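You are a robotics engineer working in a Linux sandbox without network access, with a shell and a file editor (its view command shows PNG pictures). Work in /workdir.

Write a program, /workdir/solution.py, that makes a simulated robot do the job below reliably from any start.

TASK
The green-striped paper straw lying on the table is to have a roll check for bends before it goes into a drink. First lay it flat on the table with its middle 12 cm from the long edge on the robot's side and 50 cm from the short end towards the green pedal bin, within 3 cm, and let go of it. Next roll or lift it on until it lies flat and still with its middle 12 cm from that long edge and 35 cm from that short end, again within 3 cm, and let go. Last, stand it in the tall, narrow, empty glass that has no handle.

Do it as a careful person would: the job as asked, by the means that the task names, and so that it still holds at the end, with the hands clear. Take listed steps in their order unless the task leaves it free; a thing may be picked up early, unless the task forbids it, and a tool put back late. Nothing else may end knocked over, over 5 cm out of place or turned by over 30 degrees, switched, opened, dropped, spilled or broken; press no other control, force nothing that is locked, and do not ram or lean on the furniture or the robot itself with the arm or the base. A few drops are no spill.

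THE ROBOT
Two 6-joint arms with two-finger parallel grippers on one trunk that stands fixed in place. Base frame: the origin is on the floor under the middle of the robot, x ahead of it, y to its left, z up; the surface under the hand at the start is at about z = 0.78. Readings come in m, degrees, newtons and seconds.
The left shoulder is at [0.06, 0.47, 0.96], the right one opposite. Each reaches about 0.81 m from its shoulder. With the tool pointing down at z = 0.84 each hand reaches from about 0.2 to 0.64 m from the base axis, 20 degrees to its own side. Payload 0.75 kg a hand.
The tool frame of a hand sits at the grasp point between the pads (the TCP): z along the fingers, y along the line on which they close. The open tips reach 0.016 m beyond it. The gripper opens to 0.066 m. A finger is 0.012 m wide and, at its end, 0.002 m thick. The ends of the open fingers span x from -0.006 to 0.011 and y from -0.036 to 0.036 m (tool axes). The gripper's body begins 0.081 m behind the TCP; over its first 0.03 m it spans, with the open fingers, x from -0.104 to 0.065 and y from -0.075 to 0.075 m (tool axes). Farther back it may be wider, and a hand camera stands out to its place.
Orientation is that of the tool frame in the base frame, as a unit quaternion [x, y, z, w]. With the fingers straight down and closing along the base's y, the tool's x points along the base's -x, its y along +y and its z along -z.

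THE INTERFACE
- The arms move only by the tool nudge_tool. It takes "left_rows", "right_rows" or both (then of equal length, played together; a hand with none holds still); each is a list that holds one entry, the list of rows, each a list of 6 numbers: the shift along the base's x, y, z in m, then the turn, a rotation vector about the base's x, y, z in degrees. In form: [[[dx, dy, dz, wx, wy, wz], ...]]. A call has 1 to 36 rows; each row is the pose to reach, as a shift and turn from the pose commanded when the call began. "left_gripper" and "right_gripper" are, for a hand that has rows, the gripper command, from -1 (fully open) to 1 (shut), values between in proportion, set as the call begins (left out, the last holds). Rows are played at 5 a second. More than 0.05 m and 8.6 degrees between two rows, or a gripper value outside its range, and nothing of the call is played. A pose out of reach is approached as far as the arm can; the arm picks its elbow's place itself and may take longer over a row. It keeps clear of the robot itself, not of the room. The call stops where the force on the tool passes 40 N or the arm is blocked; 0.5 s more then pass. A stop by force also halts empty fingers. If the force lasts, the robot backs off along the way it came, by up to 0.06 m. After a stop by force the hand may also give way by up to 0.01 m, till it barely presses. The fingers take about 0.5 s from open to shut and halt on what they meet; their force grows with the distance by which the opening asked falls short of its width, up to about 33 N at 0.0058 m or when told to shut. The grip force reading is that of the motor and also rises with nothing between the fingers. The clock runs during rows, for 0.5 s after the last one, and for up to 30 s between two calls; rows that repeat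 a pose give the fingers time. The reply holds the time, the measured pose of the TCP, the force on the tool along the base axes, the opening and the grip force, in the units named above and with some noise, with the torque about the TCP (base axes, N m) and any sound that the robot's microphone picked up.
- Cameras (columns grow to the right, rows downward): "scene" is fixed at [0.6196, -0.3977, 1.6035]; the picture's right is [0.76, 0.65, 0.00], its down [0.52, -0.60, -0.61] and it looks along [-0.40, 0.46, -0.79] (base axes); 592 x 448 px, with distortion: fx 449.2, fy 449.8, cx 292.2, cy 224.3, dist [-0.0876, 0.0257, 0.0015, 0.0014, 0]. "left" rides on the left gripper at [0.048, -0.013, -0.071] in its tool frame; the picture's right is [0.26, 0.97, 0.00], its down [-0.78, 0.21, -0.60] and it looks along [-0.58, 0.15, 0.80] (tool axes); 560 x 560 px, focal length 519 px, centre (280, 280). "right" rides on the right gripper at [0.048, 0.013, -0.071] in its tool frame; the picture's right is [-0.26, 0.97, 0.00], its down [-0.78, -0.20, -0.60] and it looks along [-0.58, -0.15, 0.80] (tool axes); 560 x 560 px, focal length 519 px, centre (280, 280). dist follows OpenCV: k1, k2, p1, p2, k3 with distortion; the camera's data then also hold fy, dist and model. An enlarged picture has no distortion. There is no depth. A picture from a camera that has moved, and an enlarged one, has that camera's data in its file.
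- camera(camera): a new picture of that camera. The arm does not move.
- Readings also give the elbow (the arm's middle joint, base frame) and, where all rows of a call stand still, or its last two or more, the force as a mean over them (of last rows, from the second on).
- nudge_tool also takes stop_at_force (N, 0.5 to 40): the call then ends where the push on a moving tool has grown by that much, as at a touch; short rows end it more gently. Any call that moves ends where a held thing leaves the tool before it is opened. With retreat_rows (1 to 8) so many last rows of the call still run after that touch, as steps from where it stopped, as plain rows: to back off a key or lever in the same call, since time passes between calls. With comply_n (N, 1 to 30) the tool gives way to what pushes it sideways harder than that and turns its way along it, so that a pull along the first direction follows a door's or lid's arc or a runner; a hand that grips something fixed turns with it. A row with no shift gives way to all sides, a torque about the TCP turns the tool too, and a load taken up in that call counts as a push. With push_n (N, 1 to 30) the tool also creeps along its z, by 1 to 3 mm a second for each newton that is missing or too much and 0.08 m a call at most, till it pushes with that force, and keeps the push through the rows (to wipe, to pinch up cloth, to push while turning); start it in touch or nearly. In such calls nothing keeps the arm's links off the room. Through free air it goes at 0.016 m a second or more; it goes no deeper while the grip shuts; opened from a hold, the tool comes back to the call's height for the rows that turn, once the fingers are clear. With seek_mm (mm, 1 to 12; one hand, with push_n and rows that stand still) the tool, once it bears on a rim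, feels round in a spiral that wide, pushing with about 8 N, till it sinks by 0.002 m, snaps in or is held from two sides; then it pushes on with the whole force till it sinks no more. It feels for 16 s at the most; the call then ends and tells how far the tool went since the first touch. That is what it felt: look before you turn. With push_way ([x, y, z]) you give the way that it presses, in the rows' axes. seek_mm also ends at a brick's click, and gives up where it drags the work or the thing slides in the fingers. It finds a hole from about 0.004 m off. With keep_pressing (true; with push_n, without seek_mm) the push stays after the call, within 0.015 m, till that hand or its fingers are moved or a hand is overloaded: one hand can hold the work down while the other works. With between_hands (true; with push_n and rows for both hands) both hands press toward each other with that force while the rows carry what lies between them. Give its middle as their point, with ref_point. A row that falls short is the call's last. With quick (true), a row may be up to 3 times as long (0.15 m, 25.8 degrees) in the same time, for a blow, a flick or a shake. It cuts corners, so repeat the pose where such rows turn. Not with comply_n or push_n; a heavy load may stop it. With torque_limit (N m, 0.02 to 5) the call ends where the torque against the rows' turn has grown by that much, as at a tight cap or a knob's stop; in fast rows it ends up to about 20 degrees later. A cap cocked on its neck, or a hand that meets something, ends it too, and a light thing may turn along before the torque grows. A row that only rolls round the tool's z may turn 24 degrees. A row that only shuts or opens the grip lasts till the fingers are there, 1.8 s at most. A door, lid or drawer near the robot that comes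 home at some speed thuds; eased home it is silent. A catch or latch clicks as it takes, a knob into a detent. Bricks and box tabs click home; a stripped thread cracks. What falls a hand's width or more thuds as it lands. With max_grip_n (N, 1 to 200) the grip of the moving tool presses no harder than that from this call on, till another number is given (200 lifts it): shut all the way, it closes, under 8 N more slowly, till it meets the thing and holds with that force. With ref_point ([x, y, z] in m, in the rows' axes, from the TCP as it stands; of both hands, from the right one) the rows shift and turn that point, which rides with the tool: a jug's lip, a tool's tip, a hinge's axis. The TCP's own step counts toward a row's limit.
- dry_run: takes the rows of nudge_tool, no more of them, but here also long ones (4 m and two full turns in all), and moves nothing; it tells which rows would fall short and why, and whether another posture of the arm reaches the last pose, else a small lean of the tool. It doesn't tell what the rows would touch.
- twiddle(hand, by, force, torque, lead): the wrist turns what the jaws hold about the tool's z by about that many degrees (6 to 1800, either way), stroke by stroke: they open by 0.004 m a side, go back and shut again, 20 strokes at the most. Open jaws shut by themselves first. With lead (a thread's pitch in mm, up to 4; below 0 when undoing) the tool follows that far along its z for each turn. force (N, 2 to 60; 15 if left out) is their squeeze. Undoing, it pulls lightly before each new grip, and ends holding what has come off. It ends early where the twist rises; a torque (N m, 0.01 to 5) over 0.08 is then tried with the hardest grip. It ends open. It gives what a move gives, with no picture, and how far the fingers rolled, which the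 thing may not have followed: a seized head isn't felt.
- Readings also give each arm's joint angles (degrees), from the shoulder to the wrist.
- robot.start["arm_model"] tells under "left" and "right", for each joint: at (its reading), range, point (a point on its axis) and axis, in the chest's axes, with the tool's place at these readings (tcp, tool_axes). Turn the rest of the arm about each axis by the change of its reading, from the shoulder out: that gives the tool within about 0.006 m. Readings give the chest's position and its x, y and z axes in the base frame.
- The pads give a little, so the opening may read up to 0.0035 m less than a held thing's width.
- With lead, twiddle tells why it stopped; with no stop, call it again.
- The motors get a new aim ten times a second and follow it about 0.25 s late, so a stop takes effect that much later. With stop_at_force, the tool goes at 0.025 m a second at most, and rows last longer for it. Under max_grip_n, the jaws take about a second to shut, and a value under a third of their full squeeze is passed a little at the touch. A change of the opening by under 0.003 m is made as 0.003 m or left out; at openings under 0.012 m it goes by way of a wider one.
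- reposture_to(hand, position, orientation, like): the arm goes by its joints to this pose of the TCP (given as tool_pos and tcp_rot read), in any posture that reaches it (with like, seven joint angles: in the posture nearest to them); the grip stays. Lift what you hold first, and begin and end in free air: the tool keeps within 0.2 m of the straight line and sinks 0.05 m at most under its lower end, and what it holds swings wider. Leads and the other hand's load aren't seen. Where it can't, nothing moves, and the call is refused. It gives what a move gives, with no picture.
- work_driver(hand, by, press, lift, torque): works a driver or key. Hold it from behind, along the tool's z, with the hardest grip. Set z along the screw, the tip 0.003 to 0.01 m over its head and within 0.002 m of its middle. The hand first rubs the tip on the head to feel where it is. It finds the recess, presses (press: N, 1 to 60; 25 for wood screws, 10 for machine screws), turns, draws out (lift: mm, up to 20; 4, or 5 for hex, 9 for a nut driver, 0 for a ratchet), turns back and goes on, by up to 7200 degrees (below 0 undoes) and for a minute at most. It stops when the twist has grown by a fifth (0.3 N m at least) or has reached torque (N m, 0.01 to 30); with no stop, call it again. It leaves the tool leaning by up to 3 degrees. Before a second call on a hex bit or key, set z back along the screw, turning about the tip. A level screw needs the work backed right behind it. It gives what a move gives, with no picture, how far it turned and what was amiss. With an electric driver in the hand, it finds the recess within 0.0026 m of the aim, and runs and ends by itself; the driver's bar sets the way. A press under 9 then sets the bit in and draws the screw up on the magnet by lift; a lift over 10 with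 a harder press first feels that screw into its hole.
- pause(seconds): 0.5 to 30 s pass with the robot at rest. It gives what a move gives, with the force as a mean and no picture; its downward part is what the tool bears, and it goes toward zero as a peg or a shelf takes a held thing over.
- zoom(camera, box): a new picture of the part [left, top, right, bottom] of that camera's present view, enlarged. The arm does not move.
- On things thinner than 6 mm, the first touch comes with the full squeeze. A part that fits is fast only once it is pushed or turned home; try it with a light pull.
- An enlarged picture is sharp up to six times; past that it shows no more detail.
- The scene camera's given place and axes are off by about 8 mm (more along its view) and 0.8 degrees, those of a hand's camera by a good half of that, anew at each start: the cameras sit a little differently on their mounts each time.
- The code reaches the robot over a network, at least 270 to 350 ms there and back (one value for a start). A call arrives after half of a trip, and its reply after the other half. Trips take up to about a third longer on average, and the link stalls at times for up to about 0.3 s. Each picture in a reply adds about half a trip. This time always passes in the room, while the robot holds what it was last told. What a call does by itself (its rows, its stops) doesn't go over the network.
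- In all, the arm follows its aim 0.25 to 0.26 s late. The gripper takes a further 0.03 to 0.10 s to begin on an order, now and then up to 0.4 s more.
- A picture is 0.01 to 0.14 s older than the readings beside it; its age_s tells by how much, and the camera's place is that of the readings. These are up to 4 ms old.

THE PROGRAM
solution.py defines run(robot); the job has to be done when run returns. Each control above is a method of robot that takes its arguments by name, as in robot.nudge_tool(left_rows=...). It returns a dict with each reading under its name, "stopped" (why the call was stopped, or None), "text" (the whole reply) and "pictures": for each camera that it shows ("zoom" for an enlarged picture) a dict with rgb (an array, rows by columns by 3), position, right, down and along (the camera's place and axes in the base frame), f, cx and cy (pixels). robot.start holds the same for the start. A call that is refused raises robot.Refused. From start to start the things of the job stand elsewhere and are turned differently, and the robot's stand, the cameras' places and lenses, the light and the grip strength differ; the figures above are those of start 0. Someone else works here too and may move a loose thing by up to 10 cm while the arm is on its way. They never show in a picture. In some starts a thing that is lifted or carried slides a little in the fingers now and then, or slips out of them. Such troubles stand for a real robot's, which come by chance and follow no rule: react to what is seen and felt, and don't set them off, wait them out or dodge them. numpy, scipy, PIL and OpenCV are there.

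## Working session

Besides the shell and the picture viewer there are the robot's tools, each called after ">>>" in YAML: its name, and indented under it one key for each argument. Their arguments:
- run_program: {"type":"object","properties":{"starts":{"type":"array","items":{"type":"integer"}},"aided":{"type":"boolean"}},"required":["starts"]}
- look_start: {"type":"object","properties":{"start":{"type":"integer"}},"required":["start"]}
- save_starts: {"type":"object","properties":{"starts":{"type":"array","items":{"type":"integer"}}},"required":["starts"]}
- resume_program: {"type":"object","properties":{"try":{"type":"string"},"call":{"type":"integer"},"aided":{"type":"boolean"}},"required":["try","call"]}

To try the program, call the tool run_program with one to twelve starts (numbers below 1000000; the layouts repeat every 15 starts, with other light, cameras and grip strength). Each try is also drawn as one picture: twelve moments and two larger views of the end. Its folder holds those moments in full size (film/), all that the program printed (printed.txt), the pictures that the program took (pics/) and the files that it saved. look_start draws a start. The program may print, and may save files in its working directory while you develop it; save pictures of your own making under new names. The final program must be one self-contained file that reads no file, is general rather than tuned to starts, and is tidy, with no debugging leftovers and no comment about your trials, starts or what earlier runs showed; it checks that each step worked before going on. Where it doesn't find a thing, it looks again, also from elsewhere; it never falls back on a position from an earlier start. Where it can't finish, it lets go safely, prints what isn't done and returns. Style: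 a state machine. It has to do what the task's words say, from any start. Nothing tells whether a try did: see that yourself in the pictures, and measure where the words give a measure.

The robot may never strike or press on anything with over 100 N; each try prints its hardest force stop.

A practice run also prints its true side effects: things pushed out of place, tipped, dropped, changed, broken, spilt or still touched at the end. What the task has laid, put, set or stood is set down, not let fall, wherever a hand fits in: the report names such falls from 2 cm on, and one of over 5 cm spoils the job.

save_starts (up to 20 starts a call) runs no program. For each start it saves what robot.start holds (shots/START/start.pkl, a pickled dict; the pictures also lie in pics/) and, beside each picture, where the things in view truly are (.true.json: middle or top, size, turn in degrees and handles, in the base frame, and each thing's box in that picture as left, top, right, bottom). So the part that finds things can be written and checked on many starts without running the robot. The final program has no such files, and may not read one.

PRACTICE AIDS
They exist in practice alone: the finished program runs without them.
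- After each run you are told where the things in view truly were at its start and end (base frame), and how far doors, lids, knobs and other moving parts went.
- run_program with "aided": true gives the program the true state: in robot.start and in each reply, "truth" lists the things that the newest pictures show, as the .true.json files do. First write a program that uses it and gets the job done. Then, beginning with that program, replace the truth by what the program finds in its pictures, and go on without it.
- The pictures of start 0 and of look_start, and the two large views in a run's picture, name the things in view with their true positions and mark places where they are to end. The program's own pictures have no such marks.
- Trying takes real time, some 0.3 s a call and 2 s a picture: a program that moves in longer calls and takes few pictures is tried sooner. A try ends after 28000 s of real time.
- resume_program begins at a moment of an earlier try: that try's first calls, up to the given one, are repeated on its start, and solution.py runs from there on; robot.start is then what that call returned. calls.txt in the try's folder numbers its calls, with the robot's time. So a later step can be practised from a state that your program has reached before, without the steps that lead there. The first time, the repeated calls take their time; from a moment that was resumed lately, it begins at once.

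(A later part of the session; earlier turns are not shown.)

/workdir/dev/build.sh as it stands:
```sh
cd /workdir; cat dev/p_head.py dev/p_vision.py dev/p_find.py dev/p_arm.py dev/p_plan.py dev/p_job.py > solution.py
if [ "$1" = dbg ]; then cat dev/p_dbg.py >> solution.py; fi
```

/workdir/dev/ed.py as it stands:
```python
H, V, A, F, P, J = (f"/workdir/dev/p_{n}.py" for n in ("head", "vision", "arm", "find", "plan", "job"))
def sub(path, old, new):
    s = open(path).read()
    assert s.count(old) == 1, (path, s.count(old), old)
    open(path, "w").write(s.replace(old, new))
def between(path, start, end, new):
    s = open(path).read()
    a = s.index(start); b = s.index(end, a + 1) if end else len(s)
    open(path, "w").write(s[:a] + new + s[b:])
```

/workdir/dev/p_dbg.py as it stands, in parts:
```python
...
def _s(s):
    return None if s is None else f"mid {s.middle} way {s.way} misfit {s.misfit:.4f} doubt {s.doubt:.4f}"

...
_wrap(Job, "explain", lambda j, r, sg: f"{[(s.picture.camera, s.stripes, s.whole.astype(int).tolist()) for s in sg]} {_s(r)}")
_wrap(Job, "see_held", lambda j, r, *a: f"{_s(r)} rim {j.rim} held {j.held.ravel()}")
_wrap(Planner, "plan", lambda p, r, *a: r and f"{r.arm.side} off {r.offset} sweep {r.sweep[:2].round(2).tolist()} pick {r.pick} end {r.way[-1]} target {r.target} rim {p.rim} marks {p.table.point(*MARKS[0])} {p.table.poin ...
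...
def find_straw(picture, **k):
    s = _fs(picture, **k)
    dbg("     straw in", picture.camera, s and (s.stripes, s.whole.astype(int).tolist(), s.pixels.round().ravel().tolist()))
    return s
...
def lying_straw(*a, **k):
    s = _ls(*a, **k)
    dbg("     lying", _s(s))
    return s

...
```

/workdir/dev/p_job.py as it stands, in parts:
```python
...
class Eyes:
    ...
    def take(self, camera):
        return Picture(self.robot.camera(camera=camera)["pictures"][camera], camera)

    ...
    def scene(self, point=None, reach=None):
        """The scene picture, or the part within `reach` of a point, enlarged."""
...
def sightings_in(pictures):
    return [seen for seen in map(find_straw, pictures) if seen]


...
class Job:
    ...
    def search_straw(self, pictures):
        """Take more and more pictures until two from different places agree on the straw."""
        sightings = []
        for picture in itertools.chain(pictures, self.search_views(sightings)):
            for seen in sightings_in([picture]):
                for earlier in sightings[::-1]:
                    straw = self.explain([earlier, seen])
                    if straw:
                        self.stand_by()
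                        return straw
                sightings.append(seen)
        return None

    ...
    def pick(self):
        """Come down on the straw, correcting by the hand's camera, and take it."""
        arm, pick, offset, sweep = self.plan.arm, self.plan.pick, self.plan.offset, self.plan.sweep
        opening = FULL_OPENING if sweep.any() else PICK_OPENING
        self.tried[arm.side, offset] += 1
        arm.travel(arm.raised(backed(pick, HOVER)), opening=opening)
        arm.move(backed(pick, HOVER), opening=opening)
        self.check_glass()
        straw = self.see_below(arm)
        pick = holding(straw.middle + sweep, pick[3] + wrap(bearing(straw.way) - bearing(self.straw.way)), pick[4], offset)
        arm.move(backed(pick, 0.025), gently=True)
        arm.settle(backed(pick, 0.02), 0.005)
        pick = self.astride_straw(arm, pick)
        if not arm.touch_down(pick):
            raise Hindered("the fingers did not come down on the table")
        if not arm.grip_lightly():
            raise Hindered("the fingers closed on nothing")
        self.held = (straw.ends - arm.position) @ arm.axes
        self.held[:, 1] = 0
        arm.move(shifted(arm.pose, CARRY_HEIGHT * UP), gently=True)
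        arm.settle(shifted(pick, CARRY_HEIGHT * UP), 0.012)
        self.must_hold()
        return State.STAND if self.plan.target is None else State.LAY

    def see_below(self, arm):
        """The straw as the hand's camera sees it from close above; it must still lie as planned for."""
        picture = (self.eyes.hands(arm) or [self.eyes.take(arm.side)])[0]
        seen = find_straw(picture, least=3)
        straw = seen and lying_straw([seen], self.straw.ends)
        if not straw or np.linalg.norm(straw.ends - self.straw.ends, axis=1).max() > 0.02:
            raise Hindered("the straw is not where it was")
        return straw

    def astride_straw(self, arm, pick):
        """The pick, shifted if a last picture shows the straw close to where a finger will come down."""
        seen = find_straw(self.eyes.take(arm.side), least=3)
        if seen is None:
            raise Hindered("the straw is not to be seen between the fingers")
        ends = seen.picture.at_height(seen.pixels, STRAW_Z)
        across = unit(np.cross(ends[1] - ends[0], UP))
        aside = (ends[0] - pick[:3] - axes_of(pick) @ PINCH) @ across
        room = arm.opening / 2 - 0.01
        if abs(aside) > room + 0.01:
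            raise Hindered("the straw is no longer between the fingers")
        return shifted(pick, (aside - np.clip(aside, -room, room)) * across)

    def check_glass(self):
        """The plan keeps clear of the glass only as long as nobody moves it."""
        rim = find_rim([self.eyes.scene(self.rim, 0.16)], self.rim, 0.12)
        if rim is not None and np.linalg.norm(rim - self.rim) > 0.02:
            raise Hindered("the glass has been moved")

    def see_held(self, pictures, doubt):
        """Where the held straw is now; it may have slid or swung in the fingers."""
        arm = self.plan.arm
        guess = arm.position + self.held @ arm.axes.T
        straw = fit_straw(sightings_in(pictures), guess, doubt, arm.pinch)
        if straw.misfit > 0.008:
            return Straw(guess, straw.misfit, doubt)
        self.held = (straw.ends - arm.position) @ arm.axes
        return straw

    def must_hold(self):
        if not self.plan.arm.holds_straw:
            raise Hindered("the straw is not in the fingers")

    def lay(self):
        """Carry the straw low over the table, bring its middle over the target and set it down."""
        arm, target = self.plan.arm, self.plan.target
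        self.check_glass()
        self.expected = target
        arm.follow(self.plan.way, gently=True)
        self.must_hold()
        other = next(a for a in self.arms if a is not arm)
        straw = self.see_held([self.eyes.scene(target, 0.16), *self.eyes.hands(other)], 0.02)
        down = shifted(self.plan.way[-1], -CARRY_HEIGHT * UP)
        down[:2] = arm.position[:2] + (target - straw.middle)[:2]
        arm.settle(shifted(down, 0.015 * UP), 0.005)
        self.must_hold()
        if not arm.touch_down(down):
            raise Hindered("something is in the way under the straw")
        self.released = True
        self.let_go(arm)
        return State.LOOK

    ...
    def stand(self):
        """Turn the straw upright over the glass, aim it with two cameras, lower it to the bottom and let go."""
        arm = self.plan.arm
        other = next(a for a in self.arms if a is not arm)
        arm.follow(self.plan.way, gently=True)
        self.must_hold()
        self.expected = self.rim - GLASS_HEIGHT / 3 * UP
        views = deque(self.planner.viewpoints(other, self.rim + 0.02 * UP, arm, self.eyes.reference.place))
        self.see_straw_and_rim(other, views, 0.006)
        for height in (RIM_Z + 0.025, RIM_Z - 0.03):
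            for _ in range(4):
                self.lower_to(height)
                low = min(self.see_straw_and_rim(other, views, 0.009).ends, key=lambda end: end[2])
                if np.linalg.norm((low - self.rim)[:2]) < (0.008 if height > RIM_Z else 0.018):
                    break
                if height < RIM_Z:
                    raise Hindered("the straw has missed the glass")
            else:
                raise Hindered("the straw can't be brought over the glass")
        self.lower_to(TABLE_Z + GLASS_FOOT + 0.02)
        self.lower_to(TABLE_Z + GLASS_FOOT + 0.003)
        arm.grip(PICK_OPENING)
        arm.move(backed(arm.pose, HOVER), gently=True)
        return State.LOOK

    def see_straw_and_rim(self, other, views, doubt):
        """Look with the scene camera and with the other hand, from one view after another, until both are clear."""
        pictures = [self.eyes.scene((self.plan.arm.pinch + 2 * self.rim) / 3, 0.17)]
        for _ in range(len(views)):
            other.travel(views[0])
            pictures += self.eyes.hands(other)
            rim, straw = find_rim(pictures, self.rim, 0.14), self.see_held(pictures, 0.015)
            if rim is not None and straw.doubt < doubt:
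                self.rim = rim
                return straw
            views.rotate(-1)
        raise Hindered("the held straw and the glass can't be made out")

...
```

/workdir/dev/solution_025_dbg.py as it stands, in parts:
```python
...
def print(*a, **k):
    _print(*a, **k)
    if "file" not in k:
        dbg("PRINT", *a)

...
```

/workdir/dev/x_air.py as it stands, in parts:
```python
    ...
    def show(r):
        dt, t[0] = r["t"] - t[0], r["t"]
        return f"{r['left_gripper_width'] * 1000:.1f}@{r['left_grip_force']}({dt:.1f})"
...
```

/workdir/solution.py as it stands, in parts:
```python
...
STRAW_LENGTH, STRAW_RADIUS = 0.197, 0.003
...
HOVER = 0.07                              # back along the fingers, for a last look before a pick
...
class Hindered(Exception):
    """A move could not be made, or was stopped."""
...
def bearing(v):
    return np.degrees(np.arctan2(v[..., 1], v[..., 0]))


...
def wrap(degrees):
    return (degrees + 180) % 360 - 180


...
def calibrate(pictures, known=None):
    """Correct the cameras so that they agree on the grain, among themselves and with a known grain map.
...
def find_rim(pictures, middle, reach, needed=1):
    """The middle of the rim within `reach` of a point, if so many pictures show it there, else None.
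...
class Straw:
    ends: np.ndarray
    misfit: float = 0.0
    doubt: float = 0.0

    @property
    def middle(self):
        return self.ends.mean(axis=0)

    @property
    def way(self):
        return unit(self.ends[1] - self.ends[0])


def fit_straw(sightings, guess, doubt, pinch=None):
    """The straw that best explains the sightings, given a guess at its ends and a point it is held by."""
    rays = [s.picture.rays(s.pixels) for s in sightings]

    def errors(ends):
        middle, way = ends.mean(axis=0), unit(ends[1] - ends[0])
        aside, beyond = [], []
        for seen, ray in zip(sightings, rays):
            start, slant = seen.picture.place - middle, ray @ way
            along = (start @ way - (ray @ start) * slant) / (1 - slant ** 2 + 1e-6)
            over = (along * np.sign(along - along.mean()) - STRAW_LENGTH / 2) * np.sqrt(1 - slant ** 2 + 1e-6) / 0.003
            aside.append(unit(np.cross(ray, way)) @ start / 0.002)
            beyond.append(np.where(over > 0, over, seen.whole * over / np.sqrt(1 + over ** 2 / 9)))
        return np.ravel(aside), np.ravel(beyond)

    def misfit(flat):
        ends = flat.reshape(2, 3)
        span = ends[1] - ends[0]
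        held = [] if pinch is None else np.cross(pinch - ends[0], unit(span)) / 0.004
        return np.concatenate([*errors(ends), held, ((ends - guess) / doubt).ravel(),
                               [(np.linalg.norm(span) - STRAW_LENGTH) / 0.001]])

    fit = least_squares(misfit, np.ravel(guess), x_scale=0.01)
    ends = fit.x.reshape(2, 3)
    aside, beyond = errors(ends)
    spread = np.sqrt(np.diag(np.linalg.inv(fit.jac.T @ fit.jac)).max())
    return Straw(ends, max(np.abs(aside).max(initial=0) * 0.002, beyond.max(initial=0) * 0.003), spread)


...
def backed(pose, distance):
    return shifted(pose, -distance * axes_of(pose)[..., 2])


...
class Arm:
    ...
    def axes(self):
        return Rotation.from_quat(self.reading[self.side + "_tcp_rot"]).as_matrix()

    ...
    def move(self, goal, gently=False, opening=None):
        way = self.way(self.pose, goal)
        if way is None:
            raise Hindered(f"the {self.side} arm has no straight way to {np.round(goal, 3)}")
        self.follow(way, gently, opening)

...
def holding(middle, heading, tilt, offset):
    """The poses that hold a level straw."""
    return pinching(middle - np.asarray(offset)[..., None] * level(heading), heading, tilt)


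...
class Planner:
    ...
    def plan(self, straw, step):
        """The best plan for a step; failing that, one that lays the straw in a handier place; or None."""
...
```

>>> run_program:
  starts: [16,17,18,19,20,21,22,23,24,26,27,28]
  aided: true

```text
start 16: the program ran to its end; ended at 278 s after 217 calls; force stops 0; side effects: none; picture: runs/026_start16/film.png
truly, at the start (base frame, m): paper straw middle [0.432, 0.273, 0.783], turned -90.0 degrees; table front strip top [0.375, 0.35, 0.78], turned -90.0 degrees; tall glass middle [0.36, -0.192, 0.855], turned 126.0 degrees; artificial flower bunch middle [0.644, 0.158, 0.877], turned -90.0 degrees; teaspoon middle [0.59, -0.266, 0.787], turned 5.0 degrees; woven flower basket middle [0.657, 0.165, 0.826], turned -90.0 degrees; dial middle [0.59, -0.366, 0.828], turned to 0.0 degrees (shut 0.0, open 355.0); spoon middle [0.62, -0.096, 0.789], turned -4.0 degrees; kitchen timer middle [0.59, -0.366, 0.797], turned -90.0 degrees; bar spoon middle [0.66, -0.221, 0.784], turned -2.0 degrees; serving spoon middle [0.65, -0.161, 0.791], turned 3.0 degrees; clear plastic tub middle [0.65, 0.35, 0.812], turned -88.0 degrees; coconut jelly middle [0.649, 0.35, 0.79]
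truly, at the end (base frame, m): paper straw middle [0.364, -0.189, 0.893], turned 172.0 degrees; table front strip top [0.375, 0.35, 0.78], turned -90.0 degrees; tall glass top [0.36, -0.192, 0.794], turned 126.0 degrees; tall glass middle [0.36, -0.192, 0.855], turned 126.0 degrees; dial middle [0.59, -0.366, 0.828], turned to 0.0 degrees (shut 0.0, open 355.0); kitchen timer middle [0.59, -0.366, 0.797], turned -90.0 degrees
truly, parts that move: dial turns from 0 (shut) to 355 (open) degrees: 0 at the start, 0 to 0 on the way, 0 at the end
Done: the straw lies 12.0 cm from the edge, 49.4 cm from the end.
Done: the straw lies 11.9 cm from the edge, 35.0 cm from the end.
Done: the straw stands in the glass.

start 17: the program ran to its end; ended at 307 s after 219 calls; force stops 0; side effects: none; picture: runs/026_start17/film.png
truly, at the start (base frame, m): paper straw middle [0.373, 0.083, 0.783], turned -90.0 degrees; table front strip top [0.325, 0.25, 0.78], turned -90.0 degrees; tall glass top [0.393, -0.282, 0.794], turned -74.0 degrees; tall glass middle [0.393, -0.282, 0.855], turned -74.0 degrees; artificial flower bunch middle [0.594, 0.057, 0.877], turned -90.0 degrees; dial middle [0.57, -0.44, 0.828], turned to 0.0 degrees (shut 0.0, open 355.0); kitchen timer middle [0.57, -0.44, 0.797], turned -90.0 degrees; woven flower basket middle [0.607, 0.065, 0.826], turned -90.0 degrees; teaspoon middle [0.57, -0.34, 0.787], turned 5.0 degrees; clear plastic tub middle [0.6, 0.25, 0.812], turned -88.0 degrees; coconut jelly middle [0.599, 0.25, 0.79]; bar spoon middle [0.64, -0.295, 0.784], turned -2.0 degrees; spoon middle [0.6, -0.17, 0.789], turned -4.0 degrees; serving spoon middle [0.63, -0.235, 0.791], turned 3.0 degrees
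truly, at the end (base frame, m): paper straw middle [0.375, -0.284, 0.891], turned 0.0 degrees; table front strip top [0.325, 0.25, 0.78], turned -90.0 degrees; tall glass top [0.393, -0.282, 0.794], turned -74.0 degrees; tall glass middle [0.393, -0.282, 0.855], turned -74.0 degrees; dial middle [0.57, -0.44, 0.828], turned to 0.0 degrees (shut 0.0, open 355.0); kitchen timer middle [0.57, -0.44, 0.797], turned -90.0 degrees; glass mug middle [0.562, 0.682, 0.846], turned 110.0 degrees; teaspoon middle [0.57, -0.34, 0.787], turned 5.0 degrees
truly, parts that move: dial turns from 0 (shut) to 355 (open) degrees: 0 at the start, 0 to 0 on the way, 0 at the end
Done: the straw lies 12.1 cm from the edge, 49.9 cm from the end.
Done: the straw lies 12.1 cm from the edge, 35.1 cm from the end.
Done: the straw stands in the glass.

start 18: the program ran to its end; ended at 310 s after 210 calls; force stops 0; side effects: none; picture: runs/026_start18/film.png
truly, at the start (base frame, m): paper straw middle [0.451, 0.21, 0.783], turned -90.0 degrees; table front strip top [0.375, 0.35, 0.78], turned -90.0 degrees; tall glass middle [0.453, -0.167, 0.855], turned -106.0 degrees; teaspoon middle [0.619, -0.24, 0.787], turned 5.0 degrees; dial middle [0.619, -0.34, 0.828], turned to 0.0 degrees (shut 0.0, open 355.0); spoon middle [0.649, -0.07, 0.789], turned -4.0 degrees; kitchen timer middle [0.619, -0.34, 0.797], turned -90.0 degrees; artificial flower bunch middle [0.644, 0.158, 0.877], turned -90.0 degrees; bar spoon middle [0.689, -0.195, 0.784], turned -2.0 degrees; serving spoon middle [0.679, -0.135, 0.791], turned 3.0 degrees
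truly, at the end (base frame, m): paper straw middle [0.445, -0.181, 0.891], turned 54.0 degrees; table front strip top [0.375, 0.35, 0.78], turned -90.0 degrees; tall glass top [0.453, -0.167, 0.794], turned -106.0 degrees; tall glass middle [0.453, -0.167, 0.855], turned -106.0 degrees; dial middle [0.619, -0.34, 0.828], turned to 0.0 degrees (shut 0.0, open 355.0)
truly, parts that move: dial turns from 0 (shut) to 355 (open) degrees: 0 at the start, 0 to 0 on the way, 0 at the end
Done: the straw lies 11.6 cm from the edge, 50.0 cm from the end.
Done: the straw lies 11.8 cm from the edge, 35.3 cm from the end.
Done: the straw stands in the glass.

start 19: the program ran to its end; ended at 309 s after 220 calls; force stops 0; side effects: none; picture: runs/026_start19/film.png
truly, at the start (base frame, m): paper straw middle [0.298, 0.106, 0.783], turned -90.0 degrees; table front strip top [0.325, 0.3, 0.78], turned -90.0 degrees; tall glass middle [0.372, -0.247, 0.855], turned 100.0 degrees; artificial flower bunch middle [0.594, 0.107, 0.877], turned -90.0 degrees; woven flower basket middle [0.607, 0.115, 0.826], turned -90.0 degrees; teaspoon middle [0.54, -0.32, 0.787], turned 5.0 degrees; spoon middle [0.57, -0.15, 0.789], turned -4.0 degrees; dial middle [0.54, -0.42, 0.828], turned to 0.0 degrees (shut 0.0, open 355.0); kitchen timer middle [0.54, -0.42, 0.797], turned -90.0 degrees
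truly, at the end (base frame, m): paper straw middle [0.386, -0.258, 0.891], turned 153.0 degrees; table front strip top [0.325, 0.3, 0.78], turned -90.0 degrees; tall glass top [0.372, -0.247, 0.794], turned 100.0 degrees; tall glass middle [0.372, -0.247, 0.855], turned 100.0 degrees; dial middle [0.54, -0.42, 0.828], turned to 0.0 degrees (shut 0.0, open 355.0); kitchen timer middle [0.54, -0.42, 0.797], turned -90.0 degrees; teaspoon middle [0.54, -0.32, 0.787], turned 5.0 degrees; clear plastic tub middle [0.6, 0.3, 0.812], turned -88.0 degrees; coconut jelly middle [0.599, 0.3, 0.79]
truly, parts that move: dial turns from 0 (shut) to 355 (open) degrees: 0 at the start, 0 to 0 on the way, 0 at the end
Done: the straw lies 11.8 cm from the edge, 49.6 cm from the end.
Done: the straw lies 12.1 cm from the edge, 34.7 cm from the end.
Done: the straw stands in the glass.

start 20: the program ran to its end; ended at 369 s after 261 calls; force stops 0; side effects: none; picture: runs/026_start20/film.png
truly, at the start (base frame, m): paper straw middle [0.438, 0.217, 0.783], turned -90.0 degrees; table front strip top [0.425, 0.35, 0.78], turned -90.0 degrees; tall glass middle [0.496, -0.122, 0.855], turned -129.0 degrees; artificial flower bunch middle [0.694, 0.157, 0.877], turned -90.0 degrees; teaspoon middle [0.64, -0.279, 0.787], turned 5.0 degrees; woven flower basket middle [0.707, 0.165, 0.826], turned -90.0 degrees; dial middle [0.64, -0.379, 0.828], turned to 0.0 degrees (shut 0.0, open 355.0); spoon middle [0.67, -0.109, 0.789], turned -4.0 degrees; kitchen timer middle [0.64, -0.379, 0.797], turned -90.0 degrees; clear plastic tub middle [0.7, 0.35, 0.812], turned -88.0 degrees; bar spoon middle [0.71, -0.234, 0.784], turned -2.0 degrees; coconut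 jelly middle [0.699, 0.35, 0.79]; serving spoon middle [0.7, -0.174, 0.791], turned 3.0 degrees
truly, at the end (base frame, m): paper straw middle [0.494, -0.141, 0.891], turned -97.0 degrees; table front strip top [0.425, 0.35, 0.78], turned -90.0 degrees; tall glass top [0.496, -0.122, 0.794], turned -129.0 degrees; dial middle [0.64, -0.379, 0.828], turned to 0.0 degrees (shut 0.0, open 355.0)
truly, parts that move: dial turns from 0 (shut) to 355 (open) degrees: 0 at the start, 0 to 0 on the way, 0 at the end
Done: the straw lies 11.8 cm from the edge, 49.8 cm from the end.
Done: the straw lies 11.7 cm from the edge, 35.7 cm from the end.
PICK: the straw is not where it was
PICK: the straw is not where it was
Done: the straw stands in the glass.

start 21: the program ran to its end; ended at 365 s after 277 calls; force stops 0; side effects: none; picture: runs/026_start21/film.png
truly, at the start (base frame, m): paper straw middle [0.516, 0.046, 0.783], turned -90.0 degrees; table front strip top [0.425, 0.3, 0.78], turned -90.0 degrees; tall glass middle [0.417, -0.204, 0.855], turned 27.0 degrees; artificial flower bunch middle [0.694, 0.107, 0.877], turned -90.0 degrees; woven flower basket middle [0.707, 0.115, 0.826], turned -90.0 degrees; dial middle [0.64, -0.361, 0.828], turned to 0.0 degrees (shut 0.0, open 355.0); teaspoon middle [0.64, -0.261, 0.787], turned 5.0 degrees
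truly, at the end (base frame, m): paper straw middle [0.432, -0.199, 0.89], turned 16.0 degrees; table front strip top [0.425, 0.3, 0.78], turned -90.0 degrees; tall glass top [0.417, -0.204, 0.794], turned 27.0 degrees; tall glass middle [0.417, -0.204, 0.855], turned 27.0 degrees; dial middle [0.64, -0.361, 0.828], turned to 0.0 degrees (shut 0.0, open 355.0)
truly, parts that move: dial turns from 0 (shut) to 355 (open) degrees: 0 at the start, 0 to 0 on the way, 0 at the end
Done: the straw lies 12.2 cm from the edge, 50.4 cm from the end.
Done: the straw lies 11.7 cm from the edge, 34.9 cm from the end.
Done: the straw stands in the glass.

start 22: the program ran to its end; ended at 453 s after 317 calls; force stops 0; side effects: none; picture: runs/026_start22/film.png
truly, at the start (base frame, m): paper straw middle [0.414, 0.243, 0.783], turned -90.0 degrees; table front strip top [0.375, 0.35, 0.78], turned -90.0 degrees; tall glass top [0.406, -0.189, 0.794], turned 159.0 degrees; tall glass middle [0.406, -0.189, 0.855], turned 159.0 degrees; artificial flower bunch middle [0.644, 0.158, 0.877], turned -90.0 degrees; woven flower basket middle [0.657, 0.165, 0.826], turned -90.0 degrees; dial middle [0.59, -0.292, 0.828], turned to 0.0 degrees (shut 0.0, open 355.0); clear plastic tub middle [0.65, 0.35, 0.812], turned -88.0 degrees; coconut jelly middle [0.649, 0.35, 0.79]; teaspoon middle [0.59, -0.192, 0.787], turned 5.0 degrees; kitchen timer middle [0.59, -0.292, 0.797], turned -90.0 degrees; spoon middle [0.62, -0.022, 0.789], turned -4.0 degrees
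truly, at the end (base frame, m): paper straw middle [0.403, -0.207, 0.891], turned 52.0 degrees; table front strip top [0.375, 0.35, 0.78], turned -90.0 degrees; tall glass top [0.406, -0.189, 0.794], turned 159.0 degrees; tall glass middle [0.406, -0.189, 0.855], turned 159.0 degrees; dial middle [0.59, -0.292, 0.828], turned to 0.0 degrees (shut 0.0, open 355.0)
truly, parts that move: dial turns from 0 (shut) to 355 (open) degrees: 0 at the start, 0 to 0 on the way, 0 at the end; kitchen scale tare button slides from 0 (shut) to 2 (open) mm: -0 at the start, -0 to -0 on the way, -0 at the end
Done: the straw lies 11.9 cm from the edge, 49.9 cm from the end.
Done: the straw lies 12.5 cm from the edge, 34.3 cm from the end.
STAND: the straw has missed the glass
Done: the straw stands in the glass.

start 23: the program ran to its end; ended at 314 s after 223 calls; force stops 0; side effects: none; picture: runs/026_start23/film.png
truly, at the start (base frame, m): paper straw middle [0.405, 0.245, 0.783], turned -90.0 degrees; table front strip top [0.325, 0.3, 0.78], turned -90.0 degrees; tall glass middle [0.308, -0.174, 0.855], turned 73.0 degrees; teaspoon middle [0.54, -0.258, 0.787], turned 5.0 degrees; dial middle [0.54, -0.358, 0.828], turned to 0.0 degrees (shut 0.0, open 355.0); kitchen timer middle [0.54, -0.358, 0.797], turned -90.0 degrees; spoon middle [0.57, -0.088, 0.789], turned -4.0 degrees; artificial flower bunch middle [0.594, 0.107, 0.877], turned -90.0 degrees; bar spoon middle [0.61, -0.213, 0.784], turned -2.0 degrees; serving spoon middle [0.6, -0.153, 0.791], turned 3.0 degrees; woven flower basket middle [0.607, 0.115, 0.826], turned -90.0 degrees; ice cube middle [0.722, -0.083, 0.796], turned -145.0 degrees; clear plastic tub middle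 [0.6, 0.3, 0.812], turned -88.0 degrees; ice cube middle [0.722, -0.042, 0.796], turned 143.0 degrees; coconut jelly middle [0.599, 0.3, 0.79]; ice cube middle [0.75, -0.063, 0.796], turned -73.0 degrees
truly, at the end (base frame, m): paper straw middle [0.304, -0.174, 0.893], turned 28.0 degrees; table front strip top [0.325, 0.3, 0.78], turned -90.0 degrees; tall glass top [0.308, -0.174, 0.794], turned 73.0 degrees; dial middle [0.54, -0.358, 0.828], turned to 0.0 degrees (shut 0.0, open 355.0); tall glass middle [0.308, -0.174, 0.855], turned 73.0 degrees; kitchen timer middle [0.54, -0.358, 0.797], turned -90.0 degrees; clear plastic tub middle [0.6, 0.3, 0.812], turned -88.0 degrees
truly, parts that move: dial turns from 0 (shut) to 355 (open) degrees: 0 at the start, 0 to 0 on the way, 0 at the end
Done: the straw lies 11.7 cm from the edge, 50.1 cm from the end.
Done: the straw lies 12.4 cm from the edge, 35.2 cm from the end.
Done: the straw stands in the glass.

start 24: the program ran to its end; ended at 310 s after 217 calls; force stops 0; side effects: none; picture: runs/026_start24/film.png
truly, at the start (base frame, m): paper straw middle [0.42, 0.108, 0.783], turned -90.0 degrees; table front strip top [0.375, 0.3, 0.78], turned -90.0 degrees; tall glass middle [0.456, -0.153, 0.855], turned 111.0 degrees; artificial flower bunch middle [0.644, 0.107, 0.877], turned -90.0 degrees; dial middle [0.59, -0.344, 0.828], turned to 0.0 degrees (shut 0.0, open 355.0); teaspoon middle [0.59, -0.244, 0.787], turned 5.0 degrees; kitchen timer middle [0.59, -0.344, 0.797], turned -90.0 degrees; woven flower basket middle [0.657, 0.115, 0.826], turned -90.0 degrees; spoon middle [0.62, -0.074, 0.789], turned -4.0 degrees; bar spoon middle [0.66, -0.199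, 0.784], turned -2.0 degrees; clear plastic tub middle [0.65, 0.3, 0.812], turned -88.0 degrees; serving spoon middle [0.65, -0.139, 0.791], turned 3.0 degrees; coconut jelly middle [0.649, 0.3, 0.79]
truly, at the end (base frame, m): paper straw middle [0.45, -0.17, 0.891], turned 60.0 degrees; table front strip top [0.375, 0.3, 0.78], turned -90.0 degrees; tall glass top [0.456, -0.153, 0.794], turned 111.0 degrees; dial middle [0.59, -0.344, 0.828], turned to 0.0 degrees (shut 0.0, open 355.0); tall glass middle [0.456, -0.153, 0.855], turned 111.0 degrees; kitchen timer middle [0.59, -0.344, 0.797], turned -90.0 degrees
truly, parts that move: dial turns from 0 (shut) to 355 (open) degrees: 0 at the start, 0 to 0 on the way, 0 at the end
Done: the straw lies 11.7 cm from the edge, 49.9 cm from the end.
Done: the straw lies 12.0 cm from the edge, 34.6 cm from the end.
Done: the straw stands in the glass.

start 26: the program ran to its end; ended at 283 s after 218 calls; force stops 0; side effects: none; picture: runs/026_start26/film.png
truly, at the start (base frame, m): paper straw middle [0.316, 0.257, 0.783], turned -90.0 degrees; table front strip top [0.375, 0.35, 0.78], turned -90.0 degrees; tall glass middle [0.375, -0.215, 0.855], turned 143.0 degrees; dial middle [0.59, -0.297, 0.828], turned to 0.0 degrees (shut 0.0, open 355.0); teaspoon middle [0.59, -0.197, 0.787], turned 5.0 degrees; kitchen timer middle [0.59, -0.297, 0.797], turned -90.0 degrees; spoon middle [0.62, -0.027, 0.789], turned -4.0 degrees; bar spoon middle [0.66, -0.152, 0.784], turned -2.0 degrees; serving spoon middle [0.65, -0.092, 0.791], turned 3.0 degrees; artificial flower bunch middle [0.644, 0.157, 0.877], turned -90.0 degrees; woven flower basket middle [0.657, 0.165, 0.826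], turned -90.0 degrees
truly, at the end (base frame, m): paper straw middle [0.374, -0.232, 0.891], turned 72.0 degrees; table front strip top [0.375, 0.35, 0.78], turned -90.0 degrees; tall glass top [0.375, -0.215, 0.794], turned 143.0 degrees; tall glass middle [0.375, -0.215, 0.855], turned 143.0 degrees; dial middle [0.59, -0.297, 0.828], turned to 0.0 degrees (shut 0.0, open 355.0); kitchen timer middle [0.59, -0.297, 0.797], turned -90.0 degrees
truly, parts that move: dial turns from 0 (shut) to 355 (open) degrees: 0 at the start, 0 to 0 on the way, 0 at the end
Done: the straw lies 12.0 cm from the edge, 49.7 cm from the end.
Done: the straw lies 11.6 cm from the edge, 35.5 cm from the end.
Done: the straw stands in the glass.

start 27: the program ran to its end; ended at 310 s after 228 calls; force stops 0; side effects: none; picture: runs/026_start27/film.png
truly, at the start (base frame, m): paper straw middle [0.432, 0.132, 0.783], turned -90.0 degrees; table front strip top [0.375, 0.3, 0.78], turned -90.0 degrees; tall glass middle [0.456, -0.248, 0.855], turned -17.0 degrees; dial middle [0.59, -0.338, 0.828], turned to 0.0 degrees (shut 0.0, open 355.0); artificial flower bunch middle [0.644, 0.107, 0.877], turned -90.0 degrees; teaspoon middle [0.59, -0.238, 0.787], turned 5.0 degrees; kitchen timer middle [0.59, -0.338, 0.797], turned -90.0 degrees; woven flower basket middle [0.657, 0.115, 0.826], turned -90.0 degrees; spoon middle [0.62, -0.068, 0.789], turned -4.0 degrees; bar spoon middle [0.66, -0.193, 0.784], turned -2.0 degrees; clear plastic tub middle [0.65, 0.3, 0.812], turned -88.0 degrees; serving spoon middle [0.65, -0.133, 0.791], turned 3.0 degrees; coconut jelly middle [0.649, 0.3, 0.79]
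truly, at the end (base frame, m): paper straw middle [0.469, -0.26, 0.891], turned 140.0 degrees; table front strip top [0.375, 0.3, 0.78], turned -90.0 degrees; tall glass top [0.456, -0.248, 0.794], turned -17.0 degrees; tall glass middle [0.456, -0.248, 0.855], turned -17.0 degrees; dial middle [0.59, -0.338, 0.828], turned to 0.0 degrees (shut 0.0, open 355.0); kitchen timer middle [0.59, -0.338, 0.797], turned -90.0 degrees
truly, parts that move: dial turns from 0 (shut) to 355 (open) degrees: 0 at the start, 0 to 0 on the way, 0 at the end; kitchen scale tare button slides from 0 (shut) to 2 (open) mm: -0 at the start, -0 to -0 on the way, -0 at the end
Done: the straw lies 11.8 cm from the edge, 49.9 cm from the end.
Done: the straw lies 11.9 cm from the edge, 34.6 cm from the end.
Done: the straw stands in the glass.

start 28: the program ran to its end; ended at 291 s after 207 calls; force stops 0; side effects: none; picture: runs/026_start28/film.png
truly, at the start (base frame, m): paper straw middle [0.498, 0.128, 0.783], turned -90.0 degrees; table front strip top [0.425, 0.3, 0.78], turned -90.0 degrees; tall glass middle [0.5, -0.198, 0.855], turned -11.0 degrees; artificial flower bunch middle [0.694, 0.107, 0.877], turned -90.0 degrees
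truly, at the end (base frame, m): paper straw middle [0.499, -0.196, 0.893], turned -135.0 degrees; table front strip top [0.425, 0.3, 0.78], turned -90.0 degrees; tall glass top [0.5, -0.198, 0.794], turned -11.0 degrees; tall glass middle [0.5, -0.198, 0.855], turned -11.0 degrees; dial middle [0.64, -0.36, 0.828], turned to 0.0 degrees (shut 0.0, open 355.0)
truly, parts that move: dial turns from 0 (shut) to 355 (open) degrees: 0 at the start, 0 to 0 on the way, 0 at the end
Done: the straw lies 11.7 cm from the edge, 49.9 cm from the end.
Done: the straw lies 12.1 cm from the edge, 35.1 cm from the end.
Done: the straw stands in the glass.
```

```bash
cd /workdir; cp solution.py dev/solution_026_dbg.py; python dev/summ.py 26 | sed -E 's/ z0.783 age[0-9]+//g; s/SUR0 LOO[0-9]+ //' | cut -c1-330; grep -B8 "PRINT PICK" runs/026_start20/dbg.txt | sed -E 's/ +/ /g; s/ w=.*//' | cut -c1-200; grep -B22 "PRINT STAND" runs/026_start22/dbg.txt | sed -E 's/ +/ /g; s/ F=.*//' | cut -c1-200
```

```text
s16 L1: l/0.0/0 PIC20 LAY67 (true 11.6,49.6) LOO93 "lies 12.0, 49.4" l/0.072/10 PIC104 LAY131 (true 11.7,35.1) LOO156 "lies 11.9, 35.0" r/0.072/10 PIC163 STA193 LOO209 "stands in the glass."
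s17 L2: l/0.0/10 PIC24 LAY70 (true 11.6,49.6) LOO94 "lies 12.1, 49.9" r/-0.03/10 PIC102 LAY139 (true 11.6,34.9) LOO160 "lies 12.1, 35.1" r/-0.072/-10 PIC167 STA195 LOO211 "stands in the glass."
s18 L3: l/-0.06/0 PIC21 LAY52 (true 11.3,50.7) LOO74 "lies 11.6, 50.0" l/0.06/20 PIC81 LAY117 (true 12.0,35.5) LOO134 "lies 11.8, 35.3" r/-0.072/0 PIC141 STA183 LOO202 "stands in the glass."
s19 L4: l/0.0/0 PIC23 LAY50 (true 11.4,49.9) LOO74 "lies 11.8, 49.6" l/0.072/10 PIC85 LAY116 (true 11.7,35.0) LOO141 "lies 12.1, 34.7" r/-0.072/0 PIC149 STA189 LOO203 "stands in the glass."
s20 L5: l/0.0/-10 PIC22 LAY67 (true 11.3,49.9) LOO89 "lies 11.8, 49.8" r/0.072/20 PIC97 LAY140 (true 11.6,35.7) LOO161 "lies 11.7, 35.7" r/-0.072/0 PIC167 "PICK: the straw is not where it was" REC172 LOO177 r/-0.072/0 PIC184 "PICK: the straw is not where it was" REC189 LOO194 r/-0.072/0 PIC201 STA237 LOO253 "stands in the glass.
s21 L6: r/0.072/20/sw PIC20 LAY77 (true 11.7,50.7) LOO101 "lies 12.2, 50.4" r/0.072/20 PIC109 LAY148 (true 11.5,35.0) LOO169 "lies 11.7, 34.9" r/-0.072/-10 PIC175 STA248 LOO269 "stands in the glass."
s22 L7: l/0.0/0 PIC20 LAY58 (true 11.3,49.9) LOO78 "lies 11.9, 49.9" l/0.072/10 PIC88 LAY130 (true 11.9,34.3) LOO167 "lies 12.5, 34.3" r/0.072/10 PIC174 STA206 "STAND: the straw has missed the glass" REC221 LOO239 r/-0.072/0 PIC248 STA282 LOO300 "stands in the glass."
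s23 L8: l/-0.072/-20 PIC21 LAY59 (true 11.3,50.3) LOO81 "lies 11.7, 50.1" l/0.072/20 PIC88 LAY127 (true 12.1,35.3) LOO149 "lies 12.4, 35.2" r/-0.072/-10/sw PIC157 STA197 LOO212 "stands in the glass."
s24 L9: l/-0.06/-10 PIC21 LAY64 (true 11.3,50.6) LOO83 "lies 11.7, 49.9" l/0.072/20 PIC90 LAY123 (true 11.6,34.9) LOO143 "lies 12.0, 34.6" r/-0.072/0 PIC151 STA194 LOO210 "stands in the glass."
s26 L11: l/0.0/0 PIC21 LAY64 (true 11.7,50.2) LOO88 "lies 12.0, 49.7" l/0.072/10 PIC96 LAY120 (true 11.6,35.6) LOO141 "lies 11.6, 35.5" r/0.072/10 PIC147 STA194 LOO210 "stands in the glass."
s27 L12: l/0.06/10 PIC21 LAY55 (true 11.4,50.1) LOO77 "lies 11.8, 49.9" l/0.072/20 PIC84 LAY129 (true 11.7,34.7) LOO148 "lies 11.9, 34.6" r/-0.072/-10 PIC156 STA195 LOO211 "stands in the glass."
s28 L13: l/-0.03/-10 PIC20 LAY55 (true 11.2,50.1) LOO74 "lies 11.7, 49.9" r/0.072/10 PIC85 LAY110 (true 11.6,35.4) LOO130 "lies 12.1, 35.1" r/-0.072/-10 PIC137 STA181 LOO199 "stands in the glass."
[167 224.1] == pick step 2
[168 232.7] r n=19 d=[ 0.047 0.377 -0.07 -9.041 -11.363 129.278] g=-0.33333333333333326 -> [ 0.3398 -0.076 1.0328] h=-171.1 t=1.6 roll=-0.6
[169 234.6] r n=5 d=[ 0.007 0.011 -0.167 -0.331 -1.635 0.03 ] g=-0.33333333333333326 -> [ 0.3478 -0.0657 0.8712] h=-170.9 t=-0.3 roll=-0.3
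[170 234.6] zoom {'camera': 'scene', 'box': [117, 211, 368, 401]}
[171 234.6] camera {'camera': 'right'}
[172 234.6] camera {'camera': 'right'}
[172 234.6] straw in right (5, [0, 1], [218.0, -22.0, 283.0, 146.0])
[172 234.6] lying mid [ 0.4277 -0.041 0.783 ] way [-0.9728 -0.2317 0. ] misfit 0.0007 doubt 0.0087
[172 234.6] PRINT PICK: the straw is not where it was
--
[184 253.9] == pick step 2
[185 259.1] r n=19 d=[ 0.085 0.353 -0.05 -9.801 -7.174 128.716] g=-0.33333333333333326 -> [ 0.3708 -0.1028 1.03 ] h=-171.9 t=1.4 roll=-0.8
[186 261.1] r n=6 d=[ 0.038 0.048 -0.164 -0.577 -1.537 0.248] g=-0.33333333333333326 -> [ 0.4072 -0.055 0.8664] h=-171.5 t=0.7 roll=0.5
[187 261.1] zoom {'camera': 'scene', 'box': [117, 211, 368, 401]}
[188 261.1] camera {'camera': 'right'}
[189 261.1] camera {'camera': 'right'}
[189 261.1] straw in right (12, [1, 0], [340.0, 287.0, 223.0, -26.0])
[189 261.1] lying mid [ 0.4348 -0.0456 0.783 ] way [ 0.9723 0.2338 -0.0002] misfit 0.0027 doubt 0.0040
[189 261.1] PRINT PICK: the straw is not where it was
[213 304.1] TRUTH straw [0.405, -0.191, 1.1] 38.0 90 [1.002, 1.199]
[214 305.6] r n=3 d=[-0. -0.001 -0.047 -0.254 -0.039 0.392] g=None -> [ 0.3925 -0.2058 1.125 ] h=-78.2 t=-80.8 roll=1.9 w=0.0053 gf=2.2
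[214 305.6] TRUTH straw [0.4, -0.193, 1.066] 26.0 89 [0.968, 1.165]
[215 306.8] r n=1 d=[ 0.007 0.002 -0.013 -0.498 1.807 -0.052] g=None -> [ 0.3993 -0.2044 1.1074] h=-78.2 t=-80.8 roll=-0.5 w=0.0053 gf=1.9
[215 306.8] TRUTH straw [0.405, -0.193, 1.048] 41.0 90 [0.95, 1.147]
[216 306.8] zoom {'camera': 'scene', 'box': [137, 267, 352, 430]}
[216 306.8] TRUTH straw [0.405, -0.193, 1.048] 40.0 90 [0.95, 1.147]
[217 306.8] camera {'camera': 'left'}
[217 306.8] straw in scene None
[217 306.8] straw in left (23, [1, 1], [209.0, 274.0, 152.0, 533.0])
[217 306.8] -- see_held mid [ 0.4031 -0.1885 1.049 ] way [ 0.0462 0.0178 -0.9988] misfit 0.0009 doubt 0.0067 rim [ 0.4094 -0.1905 0.9295] held [ 0.0418 0.0019 0.0075 -0.1521 0.0132 0.0404] cpu 0.1
[218 309.8] r n=3 d=[ 0.001 -0.003 -0.051 -0.347 -0.574 0.002] g=None -> [ 0.4019 -0.2044 1.0611] h=-78.2 t=-80.3 roll=0.4 w=0.0053 gf=2.8
[218 309.8] TRUTH straw [0.41, -0.193, 1.001] 22.0 89 [0.903, 1.1]
[219 310.9] r n=1 d=[-0.002 -0.003 -0.004 -0.054 0.437 -0.013] g=None -> [ 0.4009 -0.2071 1.0564] h=-78.4 t=-80.3 roll=0.5 w=0.0053 gf=2.7
[219 310.9] TRUTH straw [0.409, -0.195, 0.997] 22.0 89 [0.898, 1.095]
[220 310.9] zoom {'camera': 'scene', 'box': [139, 270, 350, 430]}
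[220 310.9] TRUTH straw [0.409, -0.195, 0.996] 22.0 89 [0.898, 1.095]
[221 310.9] camera {'camera': 'left'}
[221 310.9] TRUTH straw [0.408, -0.196, 0.996] 19.0 89 [0.897, 1.094]
[221 310.9] straw in scene None
[221 310.9] straw in left (21, [1, 1], [217.0, 240.0, 168.0, 448.0])
[221 310.9] -- see_held mid [ 0.41 -0.198 0.9989] way [ 0.1315 -0.1096 -0.9852] misfit 0.0010 doubt 0.0051 rim [ 0.4094 -0.1905 0.93 ] held [ 0.0424 0.0005 0.0133 -0.1536 0.02 0.0199] cpu 0.1
[221 310.9] PRINT STAND: the straw has missed the glass
```

```bash
cd /workdir; awk -F'[][]' '{n=$2+0} n>=158 && n<=208' runs/026_start20/dbg.txt | grep -E "TRUTH|explain|plan|lying|straw in|PRINT" | sed -E 's/ +/ /g; s/ w=.*//' | cut -c1-190; cd dev; python - <<'E'
from util import *
import glob,os
d='/workdir/runs/026_start20/pics/'
print(sorted(os.path.basename(f)[:-4] for f in glob.glob(d+'*.png'))[-42:])
E
```

```text
[160 217.1] TRUTH straw [0.421, -0.053, 0.783] -171.0 23 [0.779, 0.787]
[167 224.1] straw in left (15, [1, 1], [47.0, 323.0, 151.0, 366.0])
[167 224.1] straw in right (17, [0, 1], [446.0, 208.0, 359.0, 289.0])
[167 224.1] lying mid [ 0.4202 -0.053 0.783 ] way [-0.9878 -0.156 0.0001] misfit 0.0025 doubt 0.0032
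[167 224.1] -- explain [('left', 15, [1, 1]), ('right', 17, [0, 1])] mid [ 0.4202 -0.053 0.783 ] way [-0.9878 -0.156 0.0001] misfit 0.0025 doubt 0.0032 cpu 0.0
[167 224.1] PRINT Done: the straw lies 11.7 cm from the edge, 35.7 cm from the end.
[167 224.1] -- plan right off -0.072 sweep [0.0, -0.0] pick [ 0.3466 -0.0646 0.796 -171.0233 0. ] end [ 0.4873 -0.1159 1.148 -390. 90. ] target None rim [ 0.4986 -0.1224 0.9292] marks [0.423
[172 234.6] straw in right (5, [0, 1], [218.0, -22.0, 283.0, 146.0])
[172 234.6] lying mid [ 0.4277 -0.041 0.783 ] way [-0.9728 -0.2317 0. ] misfit 0.0007 doubt 0.0087
[172 234.6] PRINT PICK: the straw is not where it was
[183 249.4] straw in left (15, [1, 1], [47.0, 322.0, 151.0, 366.0])
[183 249.4] straw in right (15, [1, 0], [388.0, 321.0, 469.0, 256.0])
[183 249.4] lying mid [ 0.483 -0.0439 0.783 ] way [ 0.9893 0.146 -0. ] misfit 0.0005 doubt 0.0036
[183 249.4] -- explain [('left', 15, [1, 1]), ('right', 15, [1, 0])] mid [ 0.483 -0.0439 0.783 ] way [ 0.9893 0.146 -0. ] misfit 0.0005 doubt 0.0036 cpu 0.0
[184 253.9] -- plan right off -0.072 sweep [-0.0, 0.0] pick [ 0.4093 -0.0548 0.796 188.3951 0. ] end [ 0.4873 -0.1161 1.148 -30. 90. ] target None rim [ 0.4986 -0.1226 0.9294] marks [0.423 0
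[189 261.1] straw in right (12, [1, 0], [340.0, 287.0, 223.0, -26.0])
[189 261.1] lying mid [ 0.4348 -0.0456 0.783 ] way [ 0.9723 0.2338 -0.0002] misfit 0.0027 doubt 0.0040
[189 261.1] PRINT PICK: the straw is not where it was
[200 276.1] straw in left (15, [1, 1], [151.0, 366.0, 47.0, 323.0])
[200 276.1] straw in right (15, [1, 1], [466.0, 253.0, 383.0, 321.0])
[200 276.1] lying mid [ 0.4212 -0.053 0.783 ] way [-0.9878 -0.1556 0. ] misfit 0.0025 doubt 0.0035
[200 276.1] -- explain [('left', 15, [1, 1]), ('right', 15, [1, 1])] mid [ 0.4212 -0.053 0.783 ] way [-0.9878 -0.1556 0. ] misfit 0.0025 doubt 0.0035 cpu 0.0
[201 280.3] -- plan right off -0.072 sweep [0.0, -0.0] pick [ 0.3476 -0.0646 0.796 -171.0497 0. ] end [ 0.4874 -0.1159 1.148 -390. 90. ] target None rim [ 0.4987 -0.1224 0.9294] marks [0.423
[206 287.5] straw in right (5, [0, 1], [228.0, -21.0, 291.0, 147.0])
[206 287.5] lying mid [ 0.4282 -0.0411 0.783 ] way [-0.9734 -0.229 0. ] misfit 0.0007 doubt 0.0087
['114_left', '115_right', '116_zoom', '117_zoom', '122_zoom', '123_right', '126_right', '168_zoom', '170_zoom', '171_left', '194_scene', '195_left', '196_right', '197_zoom', '200_zoom', '201_right', '202_right', '211_scene', '212_left', '213_right', '214_zoom', '218_zoom', '219_right', '220_right', '229_scene', '230_left', '231_right', '232_zoom', '236_zoom', '237_right', '238_right', '242_right', '275_zoom', '278_left', '281_zoom', '282_left', '284_zoom', '285_left', '294_scene', '295_left', '296_right', '297_zoom']
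```

```bash
cd /workdir/dev; cat > /tmp/e4.py <<'E'
import sys; sys.path.insert(0,'/workdir/dev')
from ed import *
# how much of the straw was seen
sub(F,'''    ends: np.ndarray
    misfit: float = 0.0
    doubt: float = 0.0
''','''    """The straw's ends; how far the sightings miss it, how unsure it is, and how long a stretch they show."""
    ends: np.ndarray
    misfit: float
    doubt: float
    shown: float
''')
sub(F,"        aside, beyond = [], []\n","        aside, beyond, places = [], [], []\n")
sub(F,"        return np.ravel(aside), np.ravel(beyond)\n","            places.append(along)\n        return np.ravel(aside), np.ravel(beyond), np.ravel(places)\n")
sub(F,"[*errors(ends), held,","[*errors(ends)[:2], held,")
sub(F,"    aside, beyond = errors(ends)\n","    aside, beyond, places = errors(ends)\n")
sub(F,"    return Straw(ends, max(np.abs(aside).max(initial=0) * 0.002, beyond.max(initial=0) * 0.003), spread)",
      "    return Straw(ends, max(np.abs(aside).max() * 0.002, beyond.max() * 0.003), spread, np.ptp(places))")
sub(J,'''        """Take more and more pictures until two from different places agree on the straw."""''',
'''        """Take more and more pictures until two from different places agree on the straw, if possible on all of it."""''')
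sub(J,"                    if straw:\n","                    if straw and (straw.shown > STRAW_LENGTH - 0.02 or len(sightings) > 2):\n")
between(J,"        self.check_glass()\n        straw = self.see_below(arm)","        arm.move(backed(pick, 0.025)",'''        self.check_glass()
        straw = self.see_below(arm)
        turn = wrap(bearing(straw.way) - bearing(self.straw.way))
        pick = holding(straw.middle + sweep, pick[3] + turn, pick[4], offset)
        if np.linalg.norm((pick - self.plan.pick)[:3]) > 0.02 or abs(turn) > 12:
            raise Hindered("the straw has been moved")
''')
sub(J,'''        arm.move(backed(pick, HOVER), opening=opening)
''','''        self.check_glass()
        arm.move(backed(pick, HOVER), opening=opening)
''')
between(J,"    def see_below(self, arm):","    def astride_straw",'''    def see_below(self, arm):
        """The straw as the hand's camera sees it from close above."""
        picture = self.eyes.take(arm.side)
        calibrate([picture], self.eyes.table_grain)
        seen = find_straw(picture, least=3)
        if seen is None:
            raise Hindered("the straw is not where it was")
        return lying_straw([seen], self.straw.ends)

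''')
between(J,"    def see_held(self, pictures, doubt):","    def must_hold",'''    def held_ends(self):
        return self.plan.arm.position + self.held @ self.plan.arm.axes.T

    def see_held(self, pictures, doubt):
        """Bring `held` up to date, for the straw may have slid or swung in the fingers. Tells how unsure it is."""
        arm, sightings = self.plan.arm, sightings_in(pictures)
        straw = sightings and fit_straw(sightings, self.held_ends(), doubt, arm.pinch)
        if not straw or straw.misfit > 0.008:
            return np.inf
        self.held = (straw.ends - arm.position) @ arm.axes
        return straw.doubt

''')
sub(J,"        straw = self.see_held([self.eyes.scene(target, 0.16)","        self.see_held([self.eyes.scene(target, 0.16)")
sub(J,"(target - straw.middle)[:2]","(target - self.held_ends().mean(axis=0))[:2]")
sub(J,"self.see_straw_and_rim(other, views, 0.006)","self.see_straw_and_rim(other, views, 0.015)")
sub(J,"                low = min(self.see_straw_and_rim(other, views, 0.009).ends, key=lambda end: end[2])\n",
      "                self.see_straw_and_rim(other, views, 0.006)\n                low = min(self.held_ends(), key=lambda end: end[2])\n")
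sub(J,'''            rim, straw = find_rim(pictures, self.rim, 0.14), self.see_held(pictures, 0.015)
            if rim is not None and straw.doubt < doubt:
                self.rim = rim
                return straw
''','''            rim = find_rim(pictures, self.rim, 0.14)
            if self.see_held(pictures, doubt) < 0.0065 and rim is not None:
                self.rim = rim
                return
''')
D='/workdir/dev/p_dbg.py'
sub(D,'''f"{_s(r)} rim {j.rim} held {j.held.ravel()}")''','''f"doubt {r:.4f} ends {j.held_ends().ravel()} rim {j.rim} held {j.held.ravel()}")''')
sub(D,"doubt {s.doubt:.4f}","doubt {s.doubt:.4f} shown {s.shown:.3f}")
E
python /tmp/e4.py; cd ..; sh dev/build.sh dbg; python -c "import ast;ast.parse(open('solution.py').read())"; sed -n '/def pick/,/def astride/p' dev/p_job.py
```

```text
    def pick(self):
        """Come down on the straw, correcting by the hand's camera, and take it."""
        arm, pick, offset, sweep = self.plan.arm, self.plan.pick, self.plan.offset, self.plan.sweep
        opening = FULL_OPENING if sweep.any() else PICK_OPENING
        self.tried[arm.side, offset] += 1
        arm.travel(arm.raised(backed(pick, HOVER)), opening=opening)
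        self.check_glass()
        arm.move(backed(pick, HOVER), opening=opening)
        self.check_glass()
        straw = self.see_below(arm)
        turn = wrap(bearing(straw.way) - bearing(self.straw.way))
        pick = holding(straw.middle + sweep, pick[3] + turn, pick[4], offset)
        if np.linalg.norm((pick - self.plan.pick)[:3]) > 0.02 or abs(turn) > 12:
            raise Hindered("the straw has been moved")
        arm.move(backed(pick, 0.025), gently=True)
        arm.settle(backed(pick, 0.02), 0.005)
        pick = self.astride_straw(arm, pick)
        if not arm.touch_down(pick):
            raise Hindered("the fingers did not come down on the table")
        if not arm.grip_lightly():
            raise Hindered("the fingers closed on nothing")
        self.held = (straw.ends - arm.position) @ arm.axes
        self.held[:, 1] = 0
        arm.move(shifted(arm.pose, CARRY_HEIGHT * UP), gently=True)
        arm.settle(shifted(pick, CARRY_HEIGHT * UP), 0.012)
        self.must_hold()
        return State.STAND if self.plan.target is None else State.LAY

    def see_below(self, arm):
        """The straw as the hand's camera sees it from close above."""
        picture = self.eyes.take(arm.side)
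        calibrate([picture], self.eyes.table_grain)
        seen = find_straw(picture, least=3)
        if seen is None:
            raise Hindered("the straw is not where it was")
        return lying_straw([seen], self.straw.ends)

    def astride_straw(self, arm, pick):
```

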